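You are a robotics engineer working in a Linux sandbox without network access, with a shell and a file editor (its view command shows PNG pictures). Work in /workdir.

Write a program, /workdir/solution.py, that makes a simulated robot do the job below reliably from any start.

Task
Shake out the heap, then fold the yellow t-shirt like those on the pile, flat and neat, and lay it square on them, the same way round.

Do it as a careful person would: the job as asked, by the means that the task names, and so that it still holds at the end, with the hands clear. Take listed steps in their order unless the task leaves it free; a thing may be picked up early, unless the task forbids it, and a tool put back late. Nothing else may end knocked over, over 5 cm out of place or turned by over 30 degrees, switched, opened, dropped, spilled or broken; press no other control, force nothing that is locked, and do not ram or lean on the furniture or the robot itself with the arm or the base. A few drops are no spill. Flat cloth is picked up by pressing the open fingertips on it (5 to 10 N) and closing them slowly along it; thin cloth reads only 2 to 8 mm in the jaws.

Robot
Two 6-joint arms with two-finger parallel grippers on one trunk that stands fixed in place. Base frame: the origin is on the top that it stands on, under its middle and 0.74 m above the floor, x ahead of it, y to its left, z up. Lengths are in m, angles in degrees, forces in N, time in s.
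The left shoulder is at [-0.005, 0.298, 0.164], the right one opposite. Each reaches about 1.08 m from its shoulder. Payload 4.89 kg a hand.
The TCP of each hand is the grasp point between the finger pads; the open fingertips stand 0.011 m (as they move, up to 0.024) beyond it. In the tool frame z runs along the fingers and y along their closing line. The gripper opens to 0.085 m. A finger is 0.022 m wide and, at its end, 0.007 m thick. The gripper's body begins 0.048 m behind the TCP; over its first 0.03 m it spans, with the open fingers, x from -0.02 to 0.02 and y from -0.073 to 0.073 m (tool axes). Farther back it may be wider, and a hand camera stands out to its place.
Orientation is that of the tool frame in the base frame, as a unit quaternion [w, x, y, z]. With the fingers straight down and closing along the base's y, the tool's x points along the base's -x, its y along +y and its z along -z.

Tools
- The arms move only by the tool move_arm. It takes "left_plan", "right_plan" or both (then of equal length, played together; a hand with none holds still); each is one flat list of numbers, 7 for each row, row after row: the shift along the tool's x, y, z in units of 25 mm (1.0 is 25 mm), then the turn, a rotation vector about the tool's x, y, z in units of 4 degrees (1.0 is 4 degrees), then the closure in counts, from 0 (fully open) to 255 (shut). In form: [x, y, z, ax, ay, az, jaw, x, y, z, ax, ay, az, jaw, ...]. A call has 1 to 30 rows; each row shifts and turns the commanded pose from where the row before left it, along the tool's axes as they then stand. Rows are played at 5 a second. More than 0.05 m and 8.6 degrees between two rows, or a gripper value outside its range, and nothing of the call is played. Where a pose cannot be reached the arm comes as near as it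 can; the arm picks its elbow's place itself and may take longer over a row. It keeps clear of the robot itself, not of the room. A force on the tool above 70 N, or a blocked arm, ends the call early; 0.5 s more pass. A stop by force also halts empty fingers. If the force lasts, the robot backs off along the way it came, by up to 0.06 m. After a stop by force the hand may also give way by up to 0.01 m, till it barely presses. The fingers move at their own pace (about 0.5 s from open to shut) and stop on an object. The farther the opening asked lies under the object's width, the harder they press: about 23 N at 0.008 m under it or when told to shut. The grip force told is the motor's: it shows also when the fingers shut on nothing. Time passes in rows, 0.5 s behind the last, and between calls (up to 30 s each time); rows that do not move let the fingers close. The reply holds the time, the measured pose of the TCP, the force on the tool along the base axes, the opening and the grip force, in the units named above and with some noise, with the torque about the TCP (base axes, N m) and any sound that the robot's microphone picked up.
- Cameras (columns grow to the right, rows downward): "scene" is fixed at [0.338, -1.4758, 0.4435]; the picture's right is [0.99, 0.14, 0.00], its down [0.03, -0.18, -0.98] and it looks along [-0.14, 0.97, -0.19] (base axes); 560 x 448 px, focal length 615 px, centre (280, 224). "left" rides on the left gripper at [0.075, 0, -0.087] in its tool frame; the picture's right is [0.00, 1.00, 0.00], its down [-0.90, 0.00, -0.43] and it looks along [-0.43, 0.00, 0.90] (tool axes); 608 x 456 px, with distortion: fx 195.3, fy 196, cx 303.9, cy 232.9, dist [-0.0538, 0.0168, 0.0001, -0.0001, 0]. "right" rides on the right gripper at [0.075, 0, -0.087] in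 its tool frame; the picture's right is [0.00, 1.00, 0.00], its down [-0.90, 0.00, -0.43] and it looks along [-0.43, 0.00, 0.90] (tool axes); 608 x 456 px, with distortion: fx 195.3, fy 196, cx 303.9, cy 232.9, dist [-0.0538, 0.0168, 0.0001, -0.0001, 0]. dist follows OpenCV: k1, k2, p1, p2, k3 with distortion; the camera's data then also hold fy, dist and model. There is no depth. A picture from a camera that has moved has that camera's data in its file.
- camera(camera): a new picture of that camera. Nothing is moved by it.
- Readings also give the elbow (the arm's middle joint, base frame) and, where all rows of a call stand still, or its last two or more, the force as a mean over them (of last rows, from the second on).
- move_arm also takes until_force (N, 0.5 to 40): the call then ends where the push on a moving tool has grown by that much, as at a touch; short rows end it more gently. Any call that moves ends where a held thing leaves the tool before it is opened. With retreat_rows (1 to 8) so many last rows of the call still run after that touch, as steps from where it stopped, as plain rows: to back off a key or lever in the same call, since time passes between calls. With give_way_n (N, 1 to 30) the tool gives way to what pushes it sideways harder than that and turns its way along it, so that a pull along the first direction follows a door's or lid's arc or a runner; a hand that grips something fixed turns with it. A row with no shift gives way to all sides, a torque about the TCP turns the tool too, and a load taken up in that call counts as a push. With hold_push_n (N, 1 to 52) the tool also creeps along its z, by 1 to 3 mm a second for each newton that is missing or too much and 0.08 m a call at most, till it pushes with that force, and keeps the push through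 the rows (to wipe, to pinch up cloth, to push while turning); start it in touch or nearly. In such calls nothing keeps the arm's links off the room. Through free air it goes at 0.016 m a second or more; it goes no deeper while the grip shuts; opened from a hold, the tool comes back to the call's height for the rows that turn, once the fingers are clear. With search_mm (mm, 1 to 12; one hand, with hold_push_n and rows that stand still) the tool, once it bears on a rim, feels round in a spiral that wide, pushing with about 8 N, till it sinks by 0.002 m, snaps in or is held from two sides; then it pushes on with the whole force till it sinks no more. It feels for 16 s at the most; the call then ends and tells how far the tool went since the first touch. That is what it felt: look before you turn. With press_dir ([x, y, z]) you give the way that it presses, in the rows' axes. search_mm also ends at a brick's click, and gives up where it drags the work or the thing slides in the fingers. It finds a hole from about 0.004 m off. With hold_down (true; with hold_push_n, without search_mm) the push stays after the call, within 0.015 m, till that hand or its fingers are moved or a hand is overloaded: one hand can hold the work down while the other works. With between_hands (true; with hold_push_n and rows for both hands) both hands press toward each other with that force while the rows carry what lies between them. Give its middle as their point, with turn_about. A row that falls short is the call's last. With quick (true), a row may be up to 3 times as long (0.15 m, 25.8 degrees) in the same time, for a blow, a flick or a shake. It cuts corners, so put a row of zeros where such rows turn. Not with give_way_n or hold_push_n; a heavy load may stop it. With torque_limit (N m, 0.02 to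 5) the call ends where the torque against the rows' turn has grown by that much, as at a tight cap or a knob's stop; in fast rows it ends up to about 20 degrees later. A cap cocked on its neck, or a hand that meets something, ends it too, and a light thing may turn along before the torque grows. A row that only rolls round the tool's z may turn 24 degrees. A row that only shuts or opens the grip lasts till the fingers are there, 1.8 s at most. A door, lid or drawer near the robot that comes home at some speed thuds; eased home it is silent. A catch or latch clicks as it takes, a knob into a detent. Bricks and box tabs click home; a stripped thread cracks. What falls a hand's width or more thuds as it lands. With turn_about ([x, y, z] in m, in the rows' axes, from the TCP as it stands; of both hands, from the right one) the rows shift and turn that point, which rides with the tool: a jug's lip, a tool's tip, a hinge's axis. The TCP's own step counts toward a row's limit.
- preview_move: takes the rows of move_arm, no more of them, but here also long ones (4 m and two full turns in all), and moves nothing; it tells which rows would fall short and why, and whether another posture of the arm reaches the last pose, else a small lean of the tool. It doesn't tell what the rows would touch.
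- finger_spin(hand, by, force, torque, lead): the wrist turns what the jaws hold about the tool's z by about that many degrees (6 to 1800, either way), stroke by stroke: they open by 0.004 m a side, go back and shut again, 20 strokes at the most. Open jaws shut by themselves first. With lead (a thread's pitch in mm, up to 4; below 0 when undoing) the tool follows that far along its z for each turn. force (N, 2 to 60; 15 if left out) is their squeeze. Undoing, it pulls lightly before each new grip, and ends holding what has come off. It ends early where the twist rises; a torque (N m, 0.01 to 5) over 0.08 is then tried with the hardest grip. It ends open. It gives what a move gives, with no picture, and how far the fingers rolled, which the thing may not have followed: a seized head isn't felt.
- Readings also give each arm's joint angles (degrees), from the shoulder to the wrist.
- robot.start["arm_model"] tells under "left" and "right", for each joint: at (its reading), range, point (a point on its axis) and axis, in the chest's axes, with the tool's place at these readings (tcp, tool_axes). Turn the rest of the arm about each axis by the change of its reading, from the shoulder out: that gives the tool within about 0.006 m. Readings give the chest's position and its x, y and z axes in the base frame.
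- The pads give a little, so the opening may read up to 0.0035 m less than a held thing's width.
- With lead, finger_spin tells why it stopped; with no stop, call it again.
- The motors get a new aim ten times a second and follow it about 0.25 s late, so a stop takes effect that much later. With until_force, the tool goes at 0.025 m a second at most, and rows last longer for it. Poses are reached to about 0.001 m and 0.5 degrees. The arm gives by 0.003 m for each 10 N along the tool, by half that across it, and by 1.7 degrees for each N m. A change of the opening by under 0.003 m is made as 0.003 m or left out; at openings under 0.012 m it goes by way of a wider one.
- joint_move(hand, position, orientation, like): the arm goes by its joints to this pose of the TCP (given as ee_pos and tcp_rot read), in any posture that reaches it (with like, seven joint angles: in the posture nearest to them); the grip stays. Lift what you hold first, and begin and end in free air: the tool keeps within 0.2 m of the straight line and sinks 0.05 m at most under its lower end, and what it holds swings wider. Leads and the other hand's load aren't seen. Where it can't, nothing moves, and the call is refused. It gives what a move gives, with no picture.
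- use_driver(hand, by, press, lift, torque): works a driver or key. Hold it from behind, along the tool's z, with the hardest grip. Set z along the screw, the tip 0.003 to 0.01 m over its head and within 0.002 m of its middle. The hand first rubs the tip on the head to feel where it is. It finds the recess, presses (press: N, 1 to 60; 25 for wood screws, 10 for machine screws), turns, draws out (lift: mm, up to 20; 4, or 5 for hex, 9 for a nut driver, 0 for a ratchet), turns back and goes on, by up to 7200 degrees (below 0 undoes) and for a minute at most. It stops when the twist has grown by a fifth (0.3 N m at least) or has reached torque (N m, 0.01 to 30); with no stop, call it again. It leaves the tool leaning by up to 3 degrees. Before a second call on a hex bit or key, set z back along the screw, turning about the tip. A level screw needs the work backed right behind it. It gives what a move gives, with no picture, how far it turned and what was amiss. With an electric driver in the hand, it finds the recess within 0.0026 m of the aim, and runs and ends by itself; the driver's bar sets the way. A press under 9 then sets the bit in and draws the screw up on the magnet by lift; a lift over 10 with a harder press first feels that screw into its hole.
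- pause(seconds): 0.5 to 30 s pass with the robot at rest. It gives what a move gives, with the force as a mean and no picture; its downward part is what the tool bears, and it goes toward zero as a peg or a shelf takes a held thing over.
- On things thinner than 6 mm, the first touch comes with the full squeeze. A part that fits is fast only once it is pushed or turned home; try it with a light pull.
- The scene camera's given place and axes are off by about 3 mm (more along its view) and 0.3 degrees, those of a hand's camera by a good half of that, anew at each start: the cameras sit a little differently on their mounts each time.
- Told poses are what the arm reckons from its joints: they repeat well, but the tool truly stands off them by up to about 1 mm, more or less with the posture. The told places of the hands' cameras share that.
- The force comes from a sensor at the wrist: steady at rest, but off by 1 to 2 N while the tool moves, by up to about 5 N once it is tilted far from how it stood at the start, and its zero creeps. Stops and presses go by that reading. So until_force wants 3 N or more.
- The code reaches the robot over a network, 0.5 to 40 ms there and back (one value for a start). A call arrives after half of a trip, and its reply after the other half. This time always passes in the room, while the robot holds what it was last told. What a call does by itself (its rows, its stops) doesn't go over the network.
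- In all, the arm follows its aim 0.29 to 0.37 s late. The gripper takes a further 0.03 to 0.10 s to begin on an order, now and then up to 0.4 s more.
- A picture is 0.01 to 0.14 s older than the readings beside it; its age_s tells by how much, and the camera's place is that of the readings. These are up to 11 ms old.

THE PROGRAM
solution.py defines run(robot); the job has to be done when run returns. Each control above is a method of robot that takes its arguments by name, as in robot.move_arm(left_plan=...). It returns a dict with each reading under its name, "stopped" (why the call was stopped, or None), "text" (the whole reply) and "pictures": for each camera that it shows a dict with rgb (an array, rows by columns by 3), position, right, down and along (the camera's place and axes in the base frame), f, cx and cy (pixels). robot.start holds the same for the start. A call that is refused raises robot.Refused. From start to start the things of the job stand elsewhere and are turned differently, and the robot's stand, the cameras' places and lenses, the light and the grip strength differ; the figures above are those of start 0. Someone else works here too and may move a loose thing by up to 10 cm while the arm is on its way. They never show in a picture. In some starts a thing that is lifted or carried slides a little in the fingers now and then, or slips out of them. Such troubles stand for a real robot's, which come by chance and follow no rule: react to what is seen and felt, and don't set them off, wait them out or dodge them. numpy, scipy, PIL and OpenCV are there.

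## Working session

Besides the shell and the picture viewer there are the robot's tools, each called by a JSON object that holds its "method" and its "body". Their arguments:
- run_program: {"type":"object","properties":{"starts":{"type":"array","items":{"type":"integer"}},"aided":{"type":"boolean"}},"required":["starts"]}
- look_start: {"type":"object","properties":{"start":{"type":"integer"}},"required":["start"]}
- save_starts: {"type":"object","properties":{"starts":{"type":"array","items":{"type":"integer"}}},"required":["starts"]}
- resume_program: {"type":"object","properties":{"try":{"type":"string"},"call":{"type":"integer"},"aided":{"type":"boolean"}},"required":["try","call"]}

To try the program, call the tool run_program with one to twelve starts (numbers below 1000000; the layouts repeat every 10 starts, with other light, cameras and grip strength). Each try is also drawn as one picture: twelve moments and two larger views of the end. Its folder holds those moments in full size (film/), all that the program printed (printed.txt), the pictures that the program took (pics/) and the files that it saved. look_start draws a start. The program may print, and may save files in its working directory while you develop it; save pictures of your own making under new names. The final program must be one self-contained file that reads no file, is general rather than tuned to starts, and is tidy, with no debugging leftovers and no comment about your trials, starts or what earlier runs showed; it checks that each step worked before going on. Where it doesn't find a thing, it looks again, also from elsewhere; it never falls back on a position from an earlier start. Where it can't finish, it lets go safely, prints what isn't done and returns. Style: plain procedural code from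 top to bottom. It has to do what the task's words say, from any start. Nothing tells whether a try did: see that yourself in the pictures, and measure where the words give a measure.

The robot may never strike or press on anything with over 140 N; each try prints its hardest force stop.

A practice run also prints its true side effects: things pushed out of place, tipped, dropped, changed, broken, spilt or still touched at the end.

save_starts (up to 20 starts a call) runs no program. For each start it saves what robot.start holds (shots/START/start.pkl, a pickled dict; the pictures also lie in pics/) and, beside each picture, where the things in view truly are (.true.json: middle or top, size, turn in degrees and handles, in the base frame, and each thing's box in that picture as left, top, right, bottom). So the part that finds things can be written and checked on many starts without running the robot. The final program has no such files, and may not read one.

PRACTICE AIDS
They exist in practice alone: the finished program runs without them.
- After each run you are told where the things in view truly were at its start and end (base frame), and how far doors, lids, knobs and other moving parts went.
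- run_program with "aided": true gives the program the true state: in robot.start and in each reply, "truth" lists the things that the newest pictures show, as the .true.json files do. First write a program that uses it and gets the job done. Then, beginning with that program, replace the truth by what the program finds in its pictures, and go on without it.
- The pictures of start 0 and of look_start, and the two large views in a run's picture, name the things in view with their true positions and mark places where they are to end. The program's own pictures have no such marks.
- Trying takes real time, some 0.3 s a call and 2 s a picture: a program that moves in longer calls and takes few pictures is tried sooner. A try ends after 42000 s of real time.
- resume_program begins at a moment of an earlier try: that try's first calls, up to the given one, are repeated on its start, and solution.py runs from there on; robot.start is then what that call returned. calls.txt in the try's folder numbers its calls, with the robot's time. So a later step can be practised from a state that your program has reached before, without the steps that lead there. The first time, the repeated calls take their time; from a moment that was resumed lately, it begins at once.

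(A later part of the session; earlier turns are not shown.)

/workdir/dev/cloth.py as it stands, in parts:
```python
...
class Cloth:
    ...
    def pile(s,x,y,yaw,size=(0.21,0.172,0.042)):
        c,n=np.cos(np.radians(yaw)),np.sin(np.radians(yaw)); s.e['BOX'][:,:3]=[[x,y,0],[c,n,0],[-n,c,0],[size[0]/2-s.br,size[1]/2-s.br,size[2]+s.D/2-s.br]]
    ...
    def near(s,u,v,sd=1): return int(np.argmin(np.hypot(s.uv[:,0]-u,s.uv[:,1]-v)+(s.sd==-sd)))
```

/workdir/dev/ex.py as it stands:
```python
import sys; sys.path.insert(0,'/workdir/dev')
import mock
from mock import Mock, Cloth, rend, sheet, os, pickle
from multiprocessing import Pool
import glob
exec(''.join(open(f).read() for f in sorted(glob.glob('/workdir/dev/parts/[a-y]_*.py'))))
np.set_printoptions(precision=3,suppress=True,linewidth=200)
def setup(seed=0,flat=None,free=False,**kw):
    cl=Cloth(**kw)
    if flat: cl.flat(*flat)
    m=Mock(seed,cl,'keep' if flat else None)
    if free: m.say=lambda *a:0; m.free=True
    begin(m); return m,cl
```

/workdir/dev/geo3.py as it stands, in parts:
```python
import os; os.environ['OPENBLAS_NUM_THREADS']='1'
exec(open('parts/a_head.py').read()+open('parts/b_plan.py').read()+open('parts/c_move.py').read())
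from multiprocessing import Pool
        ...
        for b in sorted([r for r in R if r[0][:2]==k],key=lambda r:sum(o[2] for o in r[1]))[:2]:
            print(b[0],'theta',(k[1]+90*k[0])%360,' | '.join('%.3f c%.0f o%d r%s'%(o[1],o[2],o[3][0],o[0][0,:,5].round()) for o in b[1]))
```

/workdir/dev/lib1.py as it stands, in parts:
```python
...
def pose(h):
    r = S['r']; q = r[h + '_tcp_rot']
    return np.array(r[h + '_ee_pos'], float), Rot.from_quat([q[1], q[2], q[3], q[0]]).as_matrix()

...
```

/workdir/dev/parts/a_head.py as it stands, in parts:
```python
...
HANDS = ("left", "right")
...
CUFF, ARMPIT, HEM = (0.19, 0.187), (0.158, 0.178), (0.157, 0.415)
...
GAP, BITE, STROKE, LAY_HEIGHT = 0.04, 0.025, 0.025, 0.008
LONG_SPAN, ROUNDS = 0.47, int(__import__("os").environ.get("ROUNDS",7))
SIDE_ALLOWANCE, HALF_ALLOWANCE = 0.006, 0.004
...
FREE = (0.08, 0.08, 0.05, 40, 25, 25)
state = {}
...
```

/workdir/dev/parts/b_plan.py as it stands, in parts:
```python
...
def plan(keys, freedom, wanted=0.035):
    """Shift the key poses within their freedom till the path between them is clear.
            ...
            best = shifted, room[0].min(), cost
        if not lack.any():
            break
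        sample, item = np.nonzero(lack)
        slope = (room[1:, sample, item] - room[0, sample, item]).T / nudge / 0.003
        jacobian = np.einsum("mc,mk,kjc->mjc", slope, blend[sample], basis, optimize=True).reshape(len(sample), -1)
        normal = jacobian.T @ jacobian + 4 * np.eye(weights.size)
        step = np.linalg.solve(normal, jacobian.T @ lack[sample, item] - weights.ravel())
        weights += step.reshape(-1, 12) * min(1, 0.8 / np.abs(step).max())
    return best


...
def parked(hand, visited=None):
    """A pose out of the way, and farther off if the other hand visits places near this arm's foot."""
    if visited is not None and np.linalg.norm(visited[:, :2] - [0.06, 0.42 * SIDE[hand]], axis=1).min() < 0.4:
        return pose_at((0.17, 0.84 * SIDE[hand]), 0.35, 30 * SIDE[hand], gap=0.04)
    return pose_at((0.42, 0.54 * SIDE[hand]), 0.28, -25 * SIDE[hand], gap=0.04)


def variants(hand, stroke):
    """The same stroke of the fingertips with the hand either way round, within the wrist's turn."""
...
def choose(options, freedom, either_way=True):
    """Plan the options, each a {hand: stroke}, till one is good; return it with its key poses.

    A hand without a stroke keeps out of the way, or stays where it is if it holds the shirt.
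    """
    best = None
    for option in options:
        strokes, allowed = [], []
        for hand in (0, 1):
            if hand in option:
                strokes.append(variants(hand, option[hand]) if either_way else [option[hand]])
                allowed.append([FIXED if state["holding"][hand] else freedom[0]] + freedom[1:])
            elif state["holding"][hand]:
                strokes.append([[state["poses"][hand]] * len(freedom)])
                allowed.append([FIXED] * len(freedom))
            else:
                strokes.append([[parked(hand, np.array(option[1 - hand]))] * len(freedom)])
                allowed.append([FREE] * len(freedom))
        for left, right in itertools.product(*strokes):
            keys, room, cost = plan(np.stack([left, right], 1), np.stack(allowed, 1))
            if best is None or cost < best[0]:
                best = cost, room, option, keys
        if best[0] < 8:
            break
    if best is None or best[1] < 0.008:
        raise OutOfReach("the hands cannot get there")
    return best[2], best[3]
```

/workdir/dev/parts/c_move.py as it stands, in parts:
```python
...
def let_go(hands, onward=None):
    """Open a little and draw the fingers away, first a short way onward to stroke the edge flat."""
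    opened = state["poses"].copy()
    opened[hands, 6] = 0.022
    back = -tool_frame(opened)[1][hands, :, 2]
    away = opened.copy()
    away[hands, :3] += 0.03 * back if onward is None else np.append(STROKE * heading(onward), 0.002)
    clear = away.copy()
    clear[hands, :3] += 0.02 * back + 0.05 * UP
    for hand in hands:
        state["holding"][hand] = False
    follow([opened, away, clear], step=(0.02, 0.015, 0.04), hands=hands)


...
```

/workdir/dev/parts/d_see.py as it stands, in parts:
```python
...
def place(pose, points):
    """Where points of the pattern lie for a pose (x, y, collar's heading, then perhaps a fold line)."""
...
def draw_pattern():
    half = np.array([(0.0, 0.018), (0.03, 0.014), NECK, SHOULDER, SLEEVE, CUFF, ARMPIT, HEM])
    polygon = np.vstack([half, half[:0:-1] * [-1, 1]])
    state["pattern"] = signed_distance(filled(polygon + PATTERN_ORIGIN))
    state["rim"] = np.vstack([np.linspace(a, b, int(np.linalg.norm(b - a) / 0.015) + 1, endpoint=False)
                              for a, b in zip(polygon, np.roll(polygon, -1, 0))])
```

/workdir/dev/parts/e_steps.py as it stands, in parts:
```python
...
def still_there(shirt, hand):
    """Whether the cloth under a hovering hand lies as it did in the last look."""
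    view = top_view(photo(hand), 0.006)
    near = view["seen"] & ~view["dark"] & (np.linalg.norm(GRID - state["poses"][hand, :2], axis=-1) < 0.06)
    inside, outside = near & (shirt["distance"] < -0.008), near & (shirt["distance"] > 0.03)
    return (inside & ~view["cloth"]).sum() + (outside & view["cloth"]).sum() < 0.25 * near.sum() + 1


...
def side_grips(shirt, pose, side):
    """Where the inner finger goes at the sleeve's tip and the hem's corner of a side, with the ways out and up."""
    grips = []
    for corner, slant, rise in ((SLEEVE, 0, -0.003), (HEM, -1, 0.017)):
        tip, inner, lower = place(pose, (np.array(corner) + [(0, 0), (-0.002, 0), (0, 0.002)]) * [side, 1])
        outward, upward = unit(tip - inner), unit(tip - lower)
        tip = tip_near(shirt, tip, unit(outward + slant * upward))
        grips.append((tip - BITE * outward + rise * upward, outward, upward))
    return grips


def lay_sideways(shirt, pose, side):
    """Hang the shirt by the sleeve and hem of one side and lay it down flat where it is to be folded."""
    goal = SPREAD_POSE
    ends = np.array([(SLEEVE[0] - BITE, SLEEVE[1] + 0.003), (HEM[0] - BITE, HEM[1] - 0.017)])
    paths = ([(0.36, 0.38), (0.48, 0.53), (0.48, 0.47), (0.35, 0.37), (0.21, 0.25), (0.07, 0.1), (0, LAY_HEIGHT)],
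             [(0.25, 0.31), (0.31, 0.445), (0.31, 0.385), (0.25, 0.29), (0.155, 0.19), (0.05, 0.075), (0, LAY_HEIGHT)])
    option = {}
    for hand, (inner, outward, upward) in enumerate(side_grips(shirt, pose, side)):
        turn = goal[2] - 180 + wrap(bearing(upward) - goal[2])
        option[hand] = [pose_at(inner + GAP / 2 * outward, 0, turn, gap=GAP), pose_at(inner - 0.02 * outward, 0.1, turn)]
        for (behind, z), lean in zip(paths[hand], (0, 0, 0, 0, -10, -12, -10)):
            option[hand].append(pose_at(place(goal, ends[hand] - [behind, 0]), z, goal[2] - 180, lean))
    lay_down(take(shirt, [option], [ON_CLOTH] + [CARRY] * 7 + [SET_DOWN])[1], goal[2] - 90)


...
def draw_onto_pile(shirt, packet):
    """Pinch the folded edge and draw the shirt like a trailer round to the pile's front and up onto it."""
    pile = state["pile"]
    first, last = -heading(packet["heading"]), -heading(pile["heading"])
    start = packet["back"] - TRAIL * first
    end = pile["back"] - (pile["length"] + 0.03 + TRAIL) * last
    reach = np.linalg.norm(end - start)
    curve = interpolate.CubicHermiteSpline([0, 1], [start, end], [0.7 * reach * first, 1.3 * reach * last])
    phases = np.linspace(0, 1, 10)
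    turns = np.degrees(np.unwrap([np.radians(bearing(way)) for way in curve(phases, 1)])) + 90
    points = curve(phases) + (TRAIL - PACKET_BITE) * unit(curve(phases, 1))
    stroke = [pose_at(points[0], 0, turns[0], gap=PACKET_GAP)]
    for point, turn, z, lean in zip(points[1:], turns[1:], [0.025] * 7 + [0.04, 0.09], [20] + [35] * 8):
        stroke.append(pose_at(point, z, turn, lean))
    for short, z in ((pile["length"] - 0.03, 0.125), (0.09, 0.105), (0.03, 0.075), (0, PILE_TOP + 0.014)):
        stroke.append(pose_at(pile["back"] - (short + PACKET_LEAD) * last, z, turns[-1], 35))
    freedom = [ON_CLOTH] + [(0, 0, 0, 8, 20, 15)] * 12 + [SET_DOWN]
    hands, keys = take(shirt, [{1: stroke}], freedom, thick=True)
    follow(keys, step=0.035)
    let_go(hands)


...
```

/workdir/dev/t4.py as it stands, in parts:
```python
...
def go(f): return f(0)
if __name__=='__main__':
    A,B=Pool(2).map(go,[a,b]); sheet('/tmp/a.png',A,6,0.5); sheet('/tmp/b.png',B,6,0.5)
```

View /tmp/a.png

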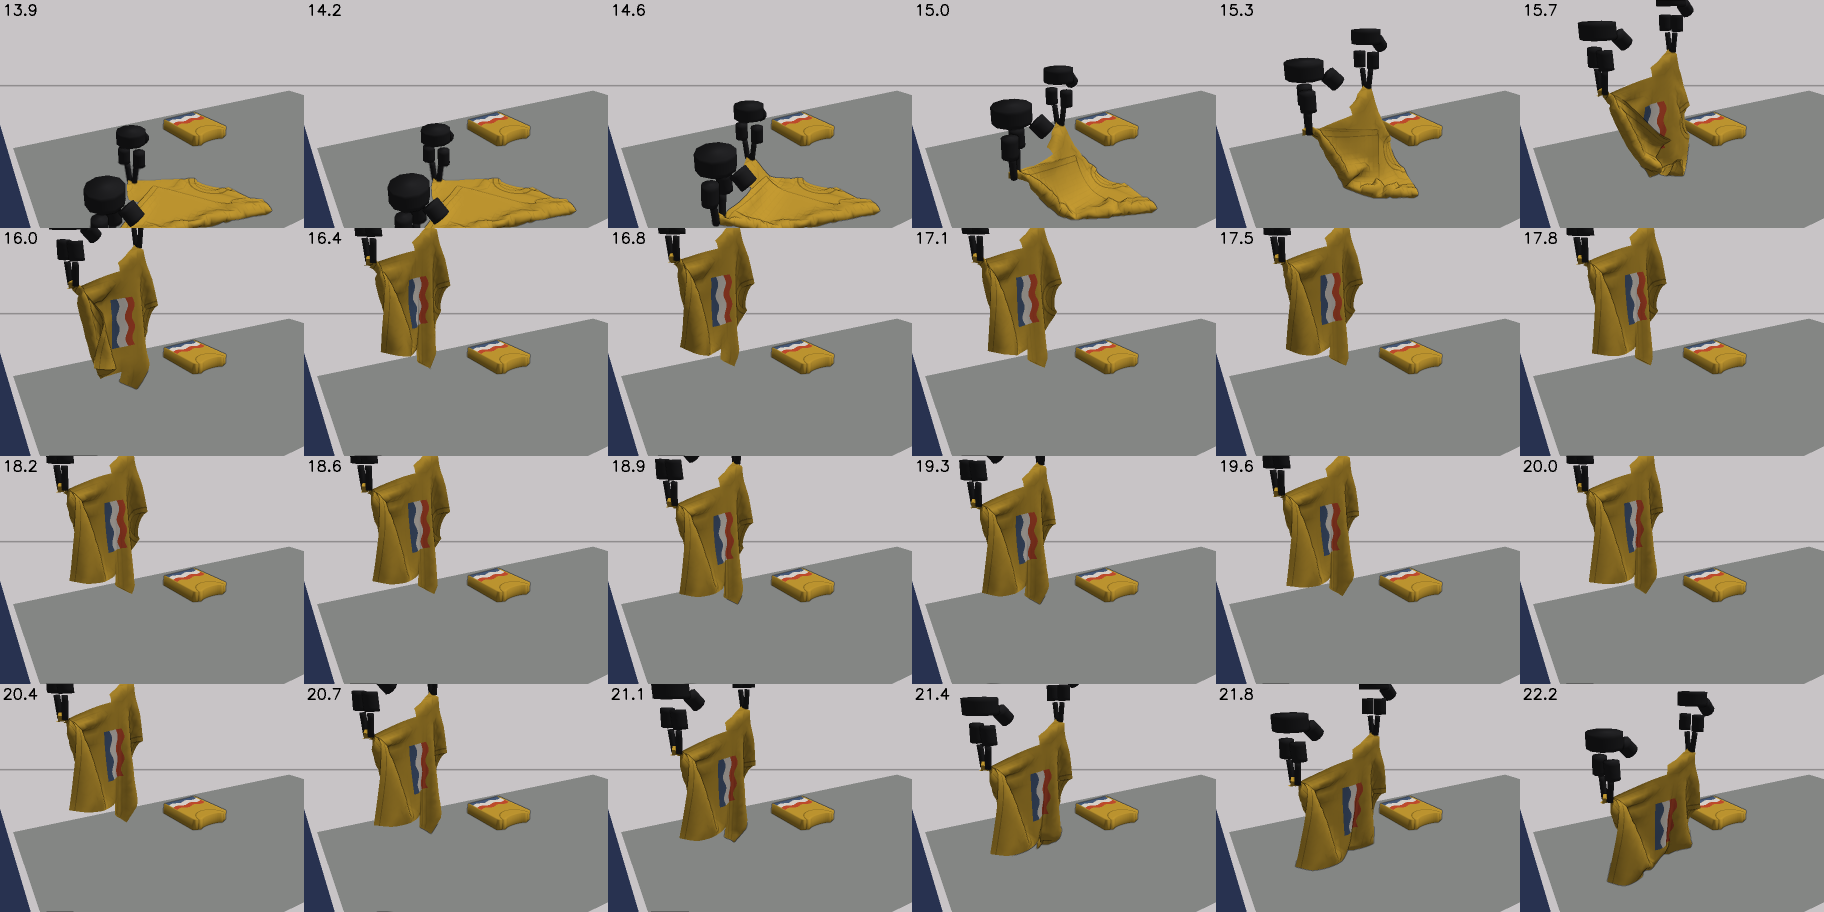

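View /tmp/b.png

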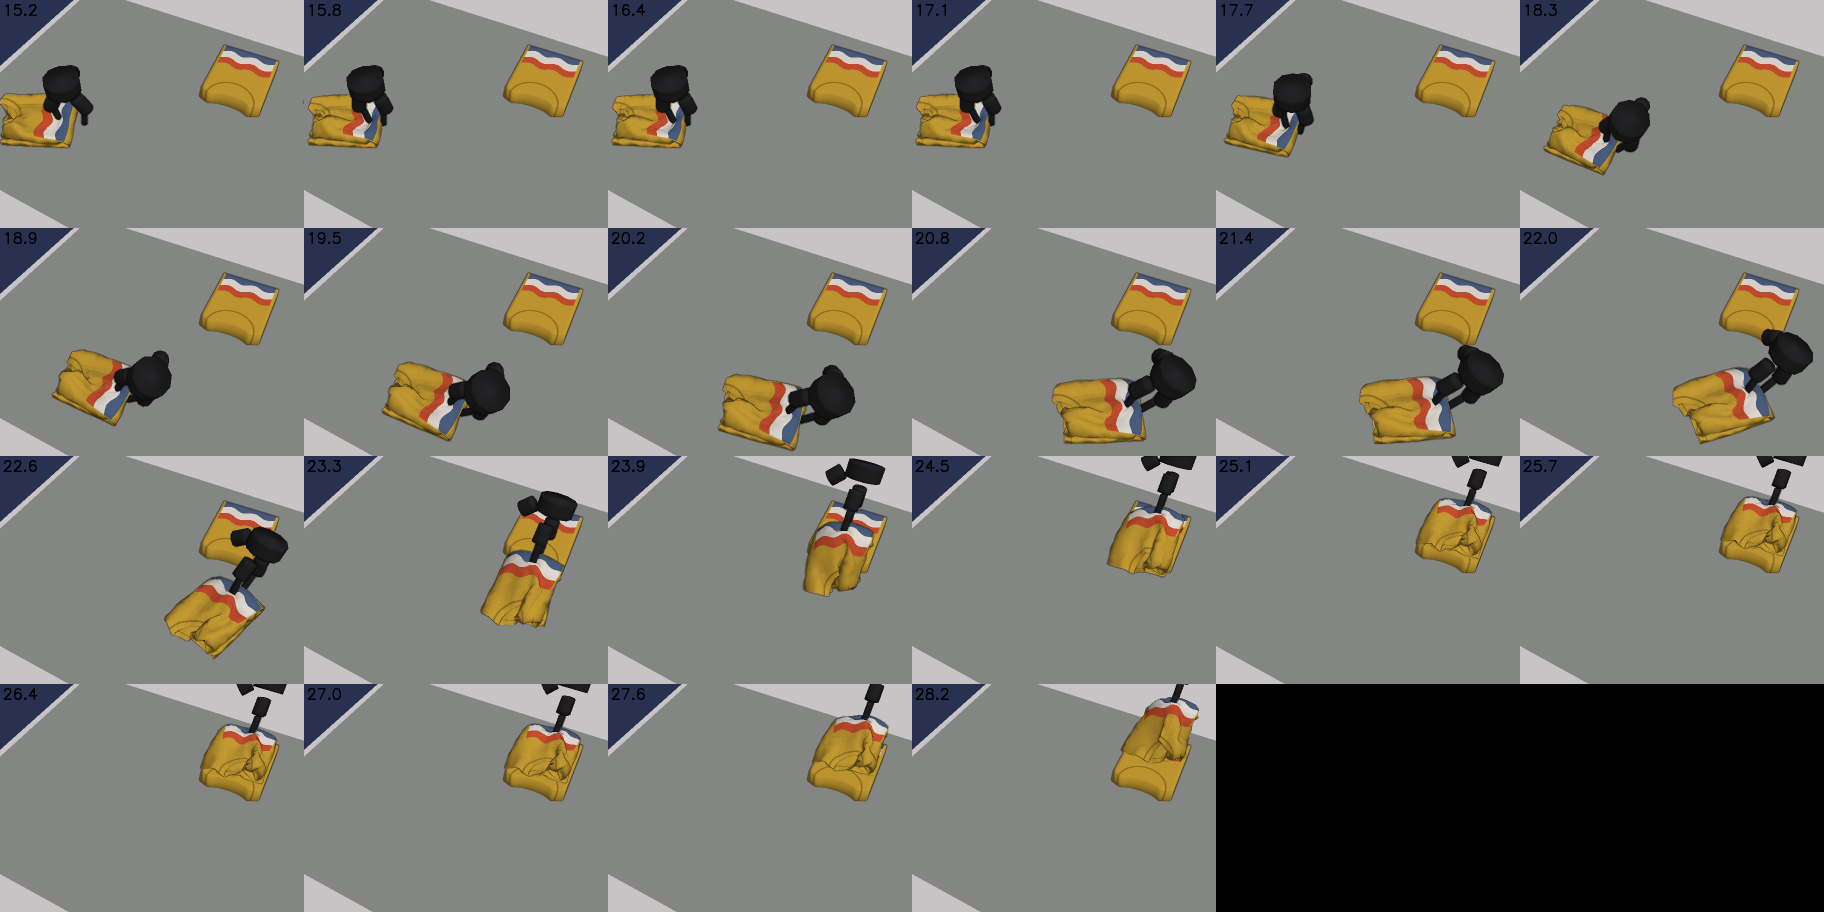

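```bash
cd /workdir/dev; cat > sub.py <<'E'
def sub(f,a,b):
    p='/workdir/dev/parts/'+f; s=open(p).read(); assert s.count(a)==1,(s.count(a),a); open(p,'w').write(s.replace(a,b))
def between(f,a,b,new):
    p='/workdir/dev/parts/'+f; s=open(p).read(); i=s.index(a); j=s.index(b,i) if b else len(s); open(p,'w').write(s[:i]+new+s[j:])
E
python3 - <<'E'
from sub import *
sub('b_plan.py','min(1, 0.8 / np.abs(step).max())','0.8 / max(0.8, np.abs(step).max())')
sub('b_plan.py','best[1] < 0.008','best[1] < 0.014')
sub('c_move.py','opened[hands, 6] = 0.022','opened[hands, 6] = [0.016 + state["reply"][HANDS[hand] + "_opening"] for hand in hands]')
sub('e_steps.py','[(0.25, 0.31), (0.31, 0.445), (0.31, 0.385), (0.25, 0.29), (0.155, 0.19), (0.05, 0.075), (0, LAY_HEIGHT)]','[(0.27, 0.31), (0.35, 0.445), (0.35, 0.385), (0.31, 0.29), (0.195, 0.19), (0.065, 0.075), (0, LAY_HEIGHT)]')
sub('e_steps.py','< 0.25 * near.sum()','< 0.35 * near.sum()')
sub('e_steps.py','[0.04, 0.09]','[0.035, 0.075]')
sub('e_steps.py','((pile["length"] - 0.03, 0.125), (0.09, 0.105), (0.03, 0.075)','((pile["length"] - 0.03, 0.1), (0.11, 0.085), (0.04, 0.07)')
sub('a_head.py','0.47, int','0.435, int')
E
cat > geo4.py <<'E'
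"""plan costs of the real strokes, without cloth"""
from ex import *
import ex
G=vars(ex); draw_pattern()
class Done(Exception): pass
LOG=[]
def fake_take(shirt,options,freedom,thick=False):
    best=None
    for option in options:
        strokes=[variants(h,option[h]) if h in option else [[parked(h,np.array(option[1-h]))]*len(freedom)] for h in(0,1)]; al=[freedom if h in option else [FREE]*len(freedom) for h in(0,1)]
        for l,r in itertools.product(*strokes):
            k,room,c=plan(np.stack([l,r],1),np.stack(al,1))
            if best is None or c<best[0]: best=(c,room,k,options.index(option) if len(options)==1 else [o is option for o in options].index(True))
    LOG.append(best); raise Done
G['take']=fake_take; G['tip_near']=lambda s,p,o:p
state.update(holding=[False,False],pile=dict(heading=0,back=np.array([0.03,0.19]),length=0.214,width=0.178))
def cost(f,*a):
    try: f(*a)
    except Done: return LOG[-1]
def fmt(b): return '%.3f c%.0f'%(b[1],b[0])
def crossed(a):
    x,y,be=a; th=be+16; pose=np.array([0,0,th],float); pose[:2]=np.array([x,y])-place(pose,np.array(HEM)*[1,1]); return a,cost(lay_sideways,None,pose,1)
def spread(a):
    x,y,th=a; pose=np.array([0,0,th],float); pose[:2]=np.array([x,y])-place(pose,(0,0.21)); G['SPREAD_POSE']=pose
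    r=[cost(lay_sideways,None,pose,s) for s in(1,-1)]+[cost(fold_side,None,pose,s) for s in(-1,1)]
    r.append(cost(fold_in_half,None,dict(heading=th,back=place(pose,(0,0.415)),length=0.415,width=0.178)))
    return a,r,place(pose,state['rim'])
if __name__=='__main__':
    for a,b in Pool(2).map(crossed,[(x,y,be) for be in(180,190,200) for x in(0.58,0.6,0.62) for y in(0.05,0.15)]): print(a,fmt(b),b[2][0,:,3:6].round().tolist())
    for a,r,P in Pool(2).map(spread,[(x,y,th) for th in(95,105,115) for x in(0.39,0.41,0.43) for y in(-0.12,-0.08,-0.04)]): print(a,' | '.join(map(fmt,r)),'o%d'%r[-1][3],r[-1][2][-1,:,3:6].round().tolist(),'xmax %.3f'%P[:,0].max(),'ymax near %.3f'%P[P[:,0]<0.285,1].max())
E
timeout 570 python3 geo4.py
```

```text
(0.58, 0.05, 180) 0.035 c0 [[16.0, 0.0, -0.0], [16.0, 0.0, -0.0]]
(0.58, 0.15, 180) 0.035 c0 [[16.0, 0.0, -0.0], [16.0, 0.0, -0.0]]
(0.6, 0.05, 180) 0.035 c0 [[16.0, 0.0, -0.0], [16.0, 0.0, -0.0]]
(0.6, 0.15, 180) 0.035 c0 [[16.0, 0.0, -0.0], [16.0, 0.0, -0.0]]
(0.62, 0.05, 180) 0.035 c0 [[16.0, 0.0, -0.0], [16.0, 0.0, -0.0]]
(0.62, 0.15, 180) 0.035 c0 [[16.0, 0.0, -0.0], [16.0, 0.0, -0.0]]
(0.58, 0.05, 190) 0.035 c0 [[26.0, 0.0, -0.0], [26.0, 0.0, -0.0]]
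(0.58, 0.15, 190) 0.035 c0 [[26.0, 0.0, -0.0], [26.0, 0.0, -0.0]]
(0.6, 0.05, 190) 0.035 c0 [[26.0, 0.0, -0.0], [26.0, 0.0, -0.0]]
(0.6, 0.15, 190) 0.035 c0 [[26.0, 0.0, -0.0], [26.0, 0.0, -0.0]]
(0.62, 0.05, 190) 0.035 c0 [[26.0, 0.0, -0.0], [26.0, 0.0, -0.0]]
(0.62, 0.15, 190) 0.035 c0 [[26.0, 0.0, -0.0], [26.0, 0.0, -0.0]]
(0.58, 0.05, 200) 0.035 c0 [[36.0, 0.0, -0.0], [36.0, 0.0, -0.0]]
(0.58, 0.15, 200) 0.035 c0 [[36.0, 0.0, -0.0], [36.0, 0.0, -0.0]]
(0.6, 0.05, 200) 0.035 c0 [[36.0, 0.0, -0.0], [36.0, 0.0, -0.0]]
(0.6, 0.15, 200) 0.035 c0 [[36.0, 0.0, -0.0], [36.0, 0.0, -0.0]]
(0.62, 0.05, 200) 0.035 c0 [[36.0, 0.0, -0.0], [36.0, 0.0, -0.0]]
(0.62, 0.15, 200) 0.035 c0 [[36.0, 0.0, -0.0], [36.0, 0.0, -0.0]]
(0.39, -0.12, 95) 0.035 c0 | 0.033 c12 | 0.033 c12 | 0.035 c1 | 0.034 c24 o1 [[-186.0, -22.0, 15.0], [3.0, 50.0, -7.0]] xmax 0.623 ymax near 0.059
(0.39, -0.08, 95) 0.035 c0 | 0.034 c2 | 0.034 c2 | 0.035 c0 | 0.034 c16 o1 [[-183.0, -27.0, 12.0], [4.0, 50.0, -8.0]] xmax 0.623 ymax near 0.099
(0.39, -0.04, 95) 0.035 c0 | 0.035 c0 | 0.038 c0 | 0.035 c0 | 0.034 c9 o0 [[4.0, 39.0, -9.0], [9.0, 46.0, 13.0]] xmax 0.623 ymax near 0.139
(0.41, -0.12, 95) 0.017 c41 | 0.033 c6 | 0.033 c5 | 0.017 c40 | 0.034 c29 o0 [[3.0, 21.0, -6.0], [195.0, -38.0, -5.0]] xmax 0.643 ymax near 0.052
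(0.41, -0.08, 95) 0.017 c41 | 0.035 c1 | 0.035 c0 | 0.017 c40 | 0.034 c14 o0 [[2.0, 30.0, -9.0], [8.0, 40.0, 10.0]] xmax 0.643 ymax near 0.092
(0.41, -0.04, 95) 0.017 c41 | 0.035 c1 | 0.052 c0 | 0.017 c40 | 0.034 c9 o0 [[3.0, 39.0, -13.0], [8.0, 46.0, 9.0]] xmax 0.643 ymax near 0.132
(0.43, -0.12, 95) -0.002 c166 | 0.034 c3 | 0.034 c1 | -0.002 c164 | 0.034 c24 o0 [[3.0, 22.0, -13.0], [7.0, 34.0, 6.0]] xmax 0.663 ymax near 0.040
(0.43, -0.08, 95) -0.002 c166 | 0.034 c2 | 0.036 c0 | -0.002 c164 | 0.034 c14 o0 [[0.0, 31.0, -13.0], [6.0, 40.0, 5.0]] xmax 0.663 ymax near 0.080
(0.43, -0.04, 95) -0.002 c166 | 0.034 c2 | 0.036 c0 | -0.002 c164 | 0.034 c9 o0 [[2.0, 38.0, -13.0], [7.0, 46.0, 9.0]] xmax 0.663 ymax near 0.120
(0.39, -0.12, 105) 0.044 c0 | 0.032 c7 | 0.032 c7 | 0.040 c0 | 0.033 c25 o1 [[-178.0, -20.0, 17.0], [13.0, 52.0, -6.0]] xmax 0.599 ymax near 0.061
(0.39, -0.08, 105) 0.045 c0 | 0.035 c0 | 0.035 c0 | 0.042 c0 | 0.034 c17 o0 [[10.0, 27.0, -12.0], [15.0, 46.0, 3.0]] xmax 0.599 ymax near 0.101
(0.39, -0.04, 105) 0.045 c0 | 0.038 c0 | 0.038 c0 | 0.052 c0 | 0.034 c10 o0 [[12.0, 34.0, -12.0], [17.0, 48.0, 8.0]] xmax 0.599 ymax near 0.141
(0.41, -0.12, 105) 0.035 c0 | 0.035 c0 | 0.037 c0 | 0.040 c0 | 0.033 c32 o0 [[5.0, 20.0, -14.0], [16.0, 39.0, 0.0]] xmax 0.619 ymax near 0.044
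(0.41, -0.08, 105) 0.035 c0 | 0.035 c0 | 0.051 c0 | 0.040 c0 | 0.034 c16 o0 [[8.0, 27.0, -15.0], [15.0, 47.0, 3.0]] xmax 0.619 ymax near 0.084
(0.41, -0.04, 105) 0.035 c0 | 0.035 c0 | 0.054 c0 | 0.040 c0 | 0.034 c11 o0 [[9.0, 34.0, -14.0], [15.0, 50.0, 5.0]] xmax 0.619 ymax near 0.124
(0.43, -0.12, 105) 0.026 c18 | 0.035 c1 | 0.054 c0 | 0.025 c17 | 0.034 c27 o0 [[5.0, 19.0, -16.0], [14.0, 42.0, -1.0]] xmax 0.639 ymax near 0.028
(0.43, -0.08, 105) 0.026 c18 | 0.035 c1 | 0.054 c0 | 0.025 c17 | 0.034 c17 o0 [[6.0, 26.0, -18.0], [14.0, 48.0, 2.0]] xmax 0.639 ymax near 0.068
(0.43, -0.04, 105) 0.026 c18 | 0.035 c1 | 0.054 c0 | 0.025 c17 | 0.034 c11 o0 [[8.0, 33.0, -15.0], [15.0, 49.0, 4.0]] xmax 0.639 ymax near 0.108
(0.39, -0.12, 115) 0.035 c0 | 0.035 c0 | 0.035 c0 | 0.050 c0 | 0.034 c31 o1 [[-152.0, -10.0, -1.0], [25.0, 50.0, 0.0]] xmax 0.619 ymax near 0.048
(0.39, -0.08, 115) 0.035 c0 | 0.035 c0 | 0.035 c0 | 0.050 c0 | 0.034 c20 o1 [[-155.0, -18.0, 6.0], [25.0, 47.0, 1.0]] xmax 0.619 ymax near 0.088
(0.39, -0.04, 115) 0.035 c0 | 0.034 c0 | 0.034 c0 | 0.050 c0 | 0.034 c13 o1 [[-157.0, -26.0, 7.0], [25.0, 48.0, -0.0]] xmax 0.619 ymax near 0.128
(0.41, -0.12, 115) 0.033 c1 | 0.035 c0 | 0.040 c0 | 0.033 c1 | 0.034 c36 o1 [[-152.0, -8.0, 0.0], [26.0, 49.0, 1.0]] xmax 0.639 ymax near 0.048
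(0.41, -0.08, 115) 0.033 c1 | 0.035 c0 | 0.054 c0 | 0.033 c1 | 0.034 c22 o1 [[-155.0, -16.0, 5.0], [25.0, 49.0, -2.0]] xmax 0.639 ymax near 0.088
(0.41, -0.04, 115) 0.033 c1 | 0.035 c0 | 0.053 c0 | 0.033 c1 | 0.034 c14 o1 [[-159.0, -25.0, 9.0], [25.0, 49.0, -2.0]] xmax 0.639 ymax near 0.128
(0.43, -0.12, 115) 0.023 c31 | 0.035 c1 | 0.045 c0 | 0.022 c31 | 0.034 c39 o1 [[-155.0, -7.0, 5.0], [26.0, 49.0, 1.0]] xmax 0.659 ymax near 0.028
(0.43, -0.08, 115) 0.023 c31 | 0.035 c1 | 0.045 c0 | 0.022 c31 | 0.034 c26 o1 [[-158.0, -15.0, 9.0], [25.0, 47.0, -0.0]] xmax 0.659 ymax near 0.068
(0.43, -0.04, 115) 0.023 c31 | 0.035 c1 | 0.045 c0 | 0.024 c30 | 0.034 c16 o1 [[-160.0, -23.0, 11.0], [24.0, 48.0, -3.0]] xmax 0.659 ymax near 0.108
```

```bash
cd /workdir/dev; ls -la . parts; wc -l parts/*; cat parts/a_head.py parts/b_plan.py
```

```text
.:
total 204
drwxr-xr-x 3 agent agent  4096 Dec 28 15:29 .
drwxr-xr-x 7 agent agent  4096 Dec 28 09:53 ..
-rw-r--r-- 1 agent agent  2467 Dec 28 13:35 arm.py
-rw-r--r-- 1 agent agent  3214 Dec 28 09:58 base.py
-rw-r--r-- 1 agent agent 17384 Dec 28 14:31 cloth.py
-rw-r--r-- 1 agent agent   586 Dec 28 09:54 e1.py
-rw-r--r-- 1 agent agent   992 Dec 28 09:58 e2.py
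-rw-r--r-- 1 agent agent  5936 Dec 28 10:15 e3.py
-rw-r--r-- 1 agent agent   515 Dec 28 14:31 ex.py
-rw-r--r-- 1 agent agent  1022 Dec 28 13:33 exp.py
-rw-r--r-- 1 agent agent  3158 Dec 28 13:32 f1.py
-rw-r--r-- 1 agent agent  2200 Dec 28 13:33 f2.py
-rw-r--r-- 1 agent agent  1130 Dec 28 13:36 f3.py
-rw-r--r-- 1 agent agent  1091 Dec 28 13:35 f4.py
-rw-r--r-- 1 agent agent   514 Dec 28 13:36 f5.py
-rw-r--r-- 1 agent agent  2138 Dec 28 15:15 full.py
-rw-r--r-- 1 agent agent  1062 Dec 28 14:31 g1.py
-rw-r--r-- 1 agent agent  1307 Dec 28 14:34 g2.py
-rw-r--r-- 1 agent agent  2723 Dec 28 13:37 geo.py
-rw-r--r-- 1 agent agent  2422 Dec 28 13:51 geo2.py
-rw-r--r-- 1 agent agent  2320 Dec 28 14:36 geo3.py
-rw-r--r-- 1 agent agent  1981 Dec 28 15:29 geo4.py
-rw-r--r-- 1 agent agent  9389 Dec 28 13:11 jit.py
-rw-r--r-- 1 agent agent  1383 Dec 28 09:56 kin.py
-rw-r--r-- 1 agent agent  5992 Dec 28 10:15 lib1.py
-rw-r--r-- 1 agent agent 14640 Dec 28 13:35 mock.py
-rw-r--r-- 1 agent agent  2883 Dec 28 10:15 mock0.py
-rw-r--r-- 1 agent agent   529 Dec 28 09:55 mont.py
drwxr-xr-x 2 agent agent  4096 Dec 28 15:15 parts
-rw-r--r-- 1 agent agent  5952 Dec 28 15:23 rend.py
-rw-r--r-- 1 agent agent   431 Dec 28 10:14 seg.py
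-rw-r--r-- 1 agent agent   835 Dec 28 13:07 sheet1.py
-rw-r--r-- 1 agent agent  1601 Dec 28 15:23 stage.py
-rw-r--r-- 1 agent agent   291 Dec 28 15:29 sub.py
-rw-r--r-- 1 agent agent  1637 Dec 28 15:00 t1.py
-rw-r--r-- 1 agent agent   685 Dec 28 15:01 t2.py
-rw-r--r-- 1 agent agent   469 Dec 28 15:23 t3.py
-rw-r--r-- 1 agent agent   793 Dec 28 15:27 t4.py
-rw-r--r-- 1 agent agent  1953 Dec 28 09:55 vis.py

parts:
total 64
drwxr-xr-x 2 agent agent  4096 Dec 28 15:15 .
drwxr-xr-x 3 agent agent  4096 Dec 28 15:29 ..
-rw-r--r-- 1 agent agent  2716 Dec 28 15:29 a_head.py
-rw-r--r-- 1 agent agent  8354 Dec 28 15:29 b_plan.py
-rw-r--r-- 1 agent agent  6411 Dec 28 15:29 c_move.py
-rw-r--r-- 1 agent agent  9021 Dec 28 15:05 d_see.py
-rw-r--r-- 1 agent agent 14331 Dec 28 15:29 e_steps.py
-rw-r--r-- 1 agent agent   910 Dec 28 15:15 f_run.py
   81 parts/a_head.py
  168 parts/b_plan.py
  148 parts/c_move.py
  178 parts/d_see.py
  296 parts/e_steps.py
   29 parts/f_run.py
  900 total
"""Shake out a heaped t-shirt, fold it like those on the pile and lay it on them."""
import itertools
import time

import cv2
import numpy as np
from scipy import interpolate, ndimage, optimize, stats
from scipy.spatial.transform import Rotation

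# Hand 0 is the left one, hand 1 the right one.  A pose is [x, y, z, yaw, lean, roll, gap]:
# the point between the fingertips, the turn about the vertical, the tilt along the closing
# line, the tilt about the closing line and the opening.
HANDS = ("left", "right")
SIDE = (1.0, -1.0)
UP = np.array([0.0, 0.0, 1.0])
FINGERS_DOWN = np.diag([-1.0, 1.0, -1.0])
WALL_X = 0.70

# The table's top as a grid of cells.
CELL = 0.002
GRID = np.stack(np.meshgrid(np.arange(-0.07, 0.696, CELL), np.arange(-0.47, 0.55, CELL), indexing="ij"), -1)
PILE_TOP = 0.042

# Half of the shirt's pattern: across from its middle, and down from the top of its collar.
NECK, SHOULDER, SLEEVE = (0.052, 0.0), (0.135, 0.038), (0.243, 0.11)
CUFF, ARMPIT, HEM = (0.19, 0.187), (0.158, 0.178), (0.157, 0.415)
FOLD_LINES = [(53, 0.2), (127, 0.2), (0, 0), (180, 0), (27, 0.046), (153, 0.046)]
PATTERN_ORIGIN = np.array([0.3, -0.17])

# Where the shirt is spread for folding (x, y, the collar's heading), and how its edges are pinched.
SPREAD_POSE = np.array([0.356, 0.083, 105.0])
GAP, BITE, STROKE, LAY_HEIGHT = 0.04, 0.025, 0.025, 0.008
LONG_SPAN, ROUNDS = 0.435, int(__import__("os").environ.get("ROUNDS",7))
SIDE_ALLOWANCE, HALF_ALLOWANCE = 0.006, 0.004
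TRAIL, PACKET_GAP, PACKET_BITE, PACKET_LEAD = 0.15, 0.06, 0.01, 0.025

# The arms and the camera mast as capsules.
LINK_RADII = np.array([0.068, 0.062, 0.055, 0.06, 0.042, 0.043, 0.043, 0.043, 0.02, 0.02])
MAST = np.array([[[-0.01, -0.02, 0.1], [-0.19, -0.02, 0.9]],
                 [[0.0, 0.01, 0.0], [0.0, 0.01, 0.03]],
                 [[-0.07, 0.0, 0.115], [0.015, 0.0, 0.115]]])
MAST_RADII = np.array([0.016, 0.042, 0.035])

# How far the planner may shift each number of a pose.
FIXED = (0, 0, 0, 0, 0, 0)
ON_CLOTH = (0, 0, 0, 0, 0, 6)
SET_DOWN = (0, 0, 0, 8, 8, 12)
CARRY = (0, 0, 0, 30, 25, 25)
LOOSE = (0.02, 0.02, 0.01, 30, 25, 25)
VIEW = (0.02, 0.02, 0.02, 10, 5, 5)
FREE = (0.08, 0.08, 0.05, 40, 25, 25)

state = {}


def unit(v):
    return v / (np.linalg.norm(v, axis=-1, keepdims=True) + 1e-12)


def dot(a, b):
    return np.einsum("...i,...i", a, b)


def heading(degrees):
    return np.array([np.cos(np.radians(degrees)), np.sin(np.radians(degrees))])


def bearing(v):
    return np.degrees(np.arctan2(v[1], v[0]))


def wrap(degrees):
    return (degrees + 180) % 360 - 180


class Trouble(Exception):
    """A step did not work."""


class OutOfReach(Trouble):
    """The hands cannot get to where a step needs them."""


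# ---------------------------------------------------------------- planning

def finger_reach(gap):
    """How far the fingertips stand beyond the TCP at this opening."""
    return np.sqrt(0.0568 ** 2 - (gap / 2 - 0.0054) ** 2) - 0.0325


def tool_frame(poses):
    """TCP positions and rotation matrices of poses."""
    angles = poses[..., [3, 5, 4]].reshape(-1, 3)
    turn = Rotation.from_euler("ZYX", angles, degrees=True).as_matrix() @ FINGERS_DOWN
    turn = turn.reshape(poses.shape[:-1] + (3, 3))
    return poses[..., :3] - turn[..., 2] * finger_reach(poses[..., 6:]), turn


def arm_links(hand, poses):
    """The ends of an arm's links, and how far it is from the limits of its joints."""
    tcp, turn = tool_frame(poses)
    x, y, z = turn[..., 0], turn[..., 1], turn[..., 2]
    base = np.array([0.06, 0.42 * SIDE[hand], 0.164]) + 0 * tcp
    wrist = tcp - 0.242 * z
    out = wrist - base
    radius = np.hypot(out[..., 0], out[..., 1])
    pan = np.arctan2(out[..., 1], out[..., 0]) + SIDE[hand] * np.arcsin(np.minimum(0.134 / radius, 1))
    inward = SIDE[hand] * np.stack([np.sin(pan), -np.cos(pan), 0 * pan], -1)
    crossed = SIDE[hand] * np.cross(inward, z)
    back = -unit(crossed)
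    knuckle = wrist + 0.1 * back
    forearm_end = knuckle - 0.134 * inward
    span = np.linalg.norm(forearm_end - base, axis=-1, keepdims=True)
    way = (forearm_end - base) / span
    along = (0.425 ** 2 - 0.392 ** 2 + span ** 2) / (2 * span)
    rise = np.sqrt(np.maximum(0.425 ** 2 - along ** 2, 0))
    elbow = base + way * along + rise * SIDE[hand] * np.cross(inward, way)
    spread = (0.02 + 0.4 * poses[..., 6:]) * y
    links = [(base * [1, 1, 0], base), (base, base + 0.148 * inward),
             (base + 0.138 * inward, elbow + 0.138 * inward), (elbow + 0.148 * inward, elbow),
             (elbow, forearm_end), (forearm_end - 0.01 * inward, knuckle), (knuckle, wrist),
             (wrist - 0.01 * z, tcp - 0.115 * z), (tcp + 0.075 * x - 0.095 * z, tcp + 0.05 * x - 0.12 * z),
             (tcp - 0.06 * z + spread, tcp - 0.06 * z - spread)]
    spin = np.degrees(np.arctan2(dot(np.cross(back, x), z), dot(back, x)))
    limits = [0.812 - span[..., 0], span[..., 0] - 0.125, radius - 0.135,
              0.3 * (np.linalg.norm(crossed, axis=-1) - 0.2), 0.003 * (175 - np.abs(spin))]
    return np.stack([np.stack(link, -2) for link in links], -3), limits


def capsule_gaps(first, first_radii, second, second_radii):
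    """For each capsule of the first set, the room between it and the second set."""
    u = first[..., :, None, 1, :] - first[..., :, None, 0, :]
    v = second[..., None, :, 1, :] - second[..., None, :, 0, :]
    w = first[..., :, None, 0, :] - second[..., None, :, 0, :]
    uu, uv, vv, uw, vw = dot(u, u), dot(u, v), dot(v, v), dot(u, w), dot(v, w)
    s = np.clip((uv * vw - vv * uw) / (uu * vv - uv * uv + 1e-12), 0, 1)
    t = np.clip((uv * s + vw) / vv, 0, 1)
    s = np.clip((uv * t - uw) / uu, 0, 1)
    between = w + u * s[..., None] - v * t[..., None]
    return (np.sqrt(dot(between, between)) - second_radii).min(-1) - first_radii


def clearances(poses):
    """Room left, in metres, to everything that limits a pair of poses."""
    arms, room = [], []
    for hand in (0, 1):
        links, limits = arm_links(hand, poses[..., hand, :])
        arms.append(links[..., 1:, :, :])
        room += limits
        room.append(capsule_gaps(links[..., 2:, :, :], LINK_RADII[2:], MAST, MAST_RADII).min(-1))
        room.append(capsule_gaps(links[..., 6:, :, :], LINK_RADII[6:], links[..., :3, :, :], LINK_RADII[:3]).min(-1))
        room.append((WALL_X + 0.01 - links[..., 0].max(-1) - LINK_RADII).min(-1))
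        room.append((links[..., 2:, :, 2].min(-1) - LINK_RADII[2:]).min(-1) + 0.02)
    between = capsule_gaps(arms[0], LINK_RADII[1:], arms[1], LINK_RADII[1:]) - 0.01
    return np.concatenate([np.stack(room, -1), between], -1)


def plan(keys, freedom, wanted=0.035):
    """Shift the key poses within their freedom till the path between them is clear.

    Returns the new keys, the least clearance and the cost.
    """
    keys, freedom = np.array(keys, float), np.array(freedom, float)
    size = np.abs(np.diff(keys, axis=0))[..., :6] / [0.06, 0.06, 0.06, 20, 12, 12]
    places = np.concatenate([[0]] + [i + np.linspace(0, 1, int(s.max()) + 2)[1:] for i, s in enumerate(size)])
    blend = np.maximum(1 - np.abs(places[:, None] - np.arange(len(keys))), 0)
    nudge = np.tile([0.001, 0.001, 0.001, 0.3, 0.3, 0.3], 2)
    probes = np.pad(np.vstack([np.zeros(12), np.diag(nudge)]).reshape(13, 1, 2, 6), [(0, 0)] * 3 + [(0, 1)])
    index = np.arange(len(keys))
    smooth = np.linalg.cholesky(0.8 ** np.abs(index[:, None] - index))
    basis = np.einsum("kc,kj->kjc", freedom.reshape(-1, 12), smooth)
    weights = np.zeros((len(keys), 12))
    best = None
    for _ in range(14):
        shifted = keys.copy()
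        shifted[..., :6] += np.einsum("kjc,jc->kc", basis, weights).reshape(-1, 2, 6)
        room = clearances(np.einsum("sk,khc->shc", blend, shifted) + probes)
        lack = np.maximum(wanted - room[0], 0) / 0.003
        cost = (lack ** 2).sum() + (weights ** 2).sum()
        if best is None or cost < best[2]:
            best = shifted, room[0].min(), cost
        if not lack.any():
            break
        sample, item = np.nonzero(lack)
        slope = (room[1:, sample, item] - room[0, sample, item]).T / nudge / 0.003
        jacobian = np.einsum("mc,mk,kjc->mjc", slope, blend[sample], basis, optimize=True).reshape(len(sample), -1)
        normal = jacobian.T @ jacobian + 4 * np.eye(weights.size)
        step = np.linalg.solve(normal, jacobian.T @ lack[sample, item] - weights.ravel())
        weights += step.reshape(-1, 12) * 0.8 / max(0.8, np.abs(step).max())
    return best


def pose_at(point, z, yaw, lean=0.0, roll=0.0, gap=0.0):
    return np.array([point[0], point[1], z, yaw, lean, roll, gap])


def parked(hand, visited=None):
    """A pose out of the way, and farther off if the other hand visits places near this arm's foot."""
    if visited is not None and np.linalg.norm(visited[:, :2] - [0.06, 0.42 * SIDE[hand]], axis=1).min() < 0.4:
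        return pose_at((0.17, 0.84 * SIDE[hand]), 0.35, 30 * SIDE[hand], gap=0.04)
    return pose_at((0.42, 0.54 * SIDE[hand]), 0.28, -25 * SIDE[hand], gap=0.04)


def variants(hand, stroke):
    """The same stroke of the fingertips with the hand either way round, within the wrist's turn."""
    found = []
    for sign in (1, -1):
        poses = np.array(stroke)
        poses[:, 3] += 90 * (1 - sign)
        poses[:, 4:6] *= sign
        if state["holding"][hand]:
            poses[:, 3] += 360 * round((state["poses"][hand, 3] - poses[0, 3]) / 360)
            if abs(poses[0, 3] - state["poses"][hand, 3]) <= 90:
                poses[0] = state["poses"][hand]
                return [poses]
        else:
            middle = (poses[:, 3].max() + poses[:, 3].min()) / 2 + 45 * SIDE[hand]
            poses[:, 3] += wrap(middle) - middle
            found.append(poses)
    return found


def choose(options, freedom, either_way=True):
    """Plan the options, each a {hand: stroke}, till one is good; return it with its key poses.

    A hand without a stroke keeps out of the way, or stays where it is if it holds the shirt.
    """
    best = None
    for option in options:
        strokes, allowed = [], []
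        for hand in (0, 1):
            if hand in option:
                strokes.append(variants(hand, option[hand]) if either_way else [option[hand]])
                allowed.append([FIXED if state["holding"][hand] else freedom[0]] + freedom[1:])
            elif state["holding"][hand]:
                strokes.append([[state["poses"][hand]] * len(freedom)])
                allowed.append([FIXED] * len(freedom))
            else:
                strokes.append([[parked(hand, np.array(option[1 - hand]))] * len(freedom)])
                allowed.append([FREE] * len(freedom))
        for left, right in itertools.product(*strokes):
            keys, room, cost = plan(np.stack([left, right], 1), np.stack(allowed, 1))
            if best is None or cost < best[0]:
                best = cost, room, option, keys
        if best[0] < 8:
            break
    if best is None or best[1] < 0.014:
        raise OutOfReach("the hands cannot get there")
    return best[2], best[3]
```

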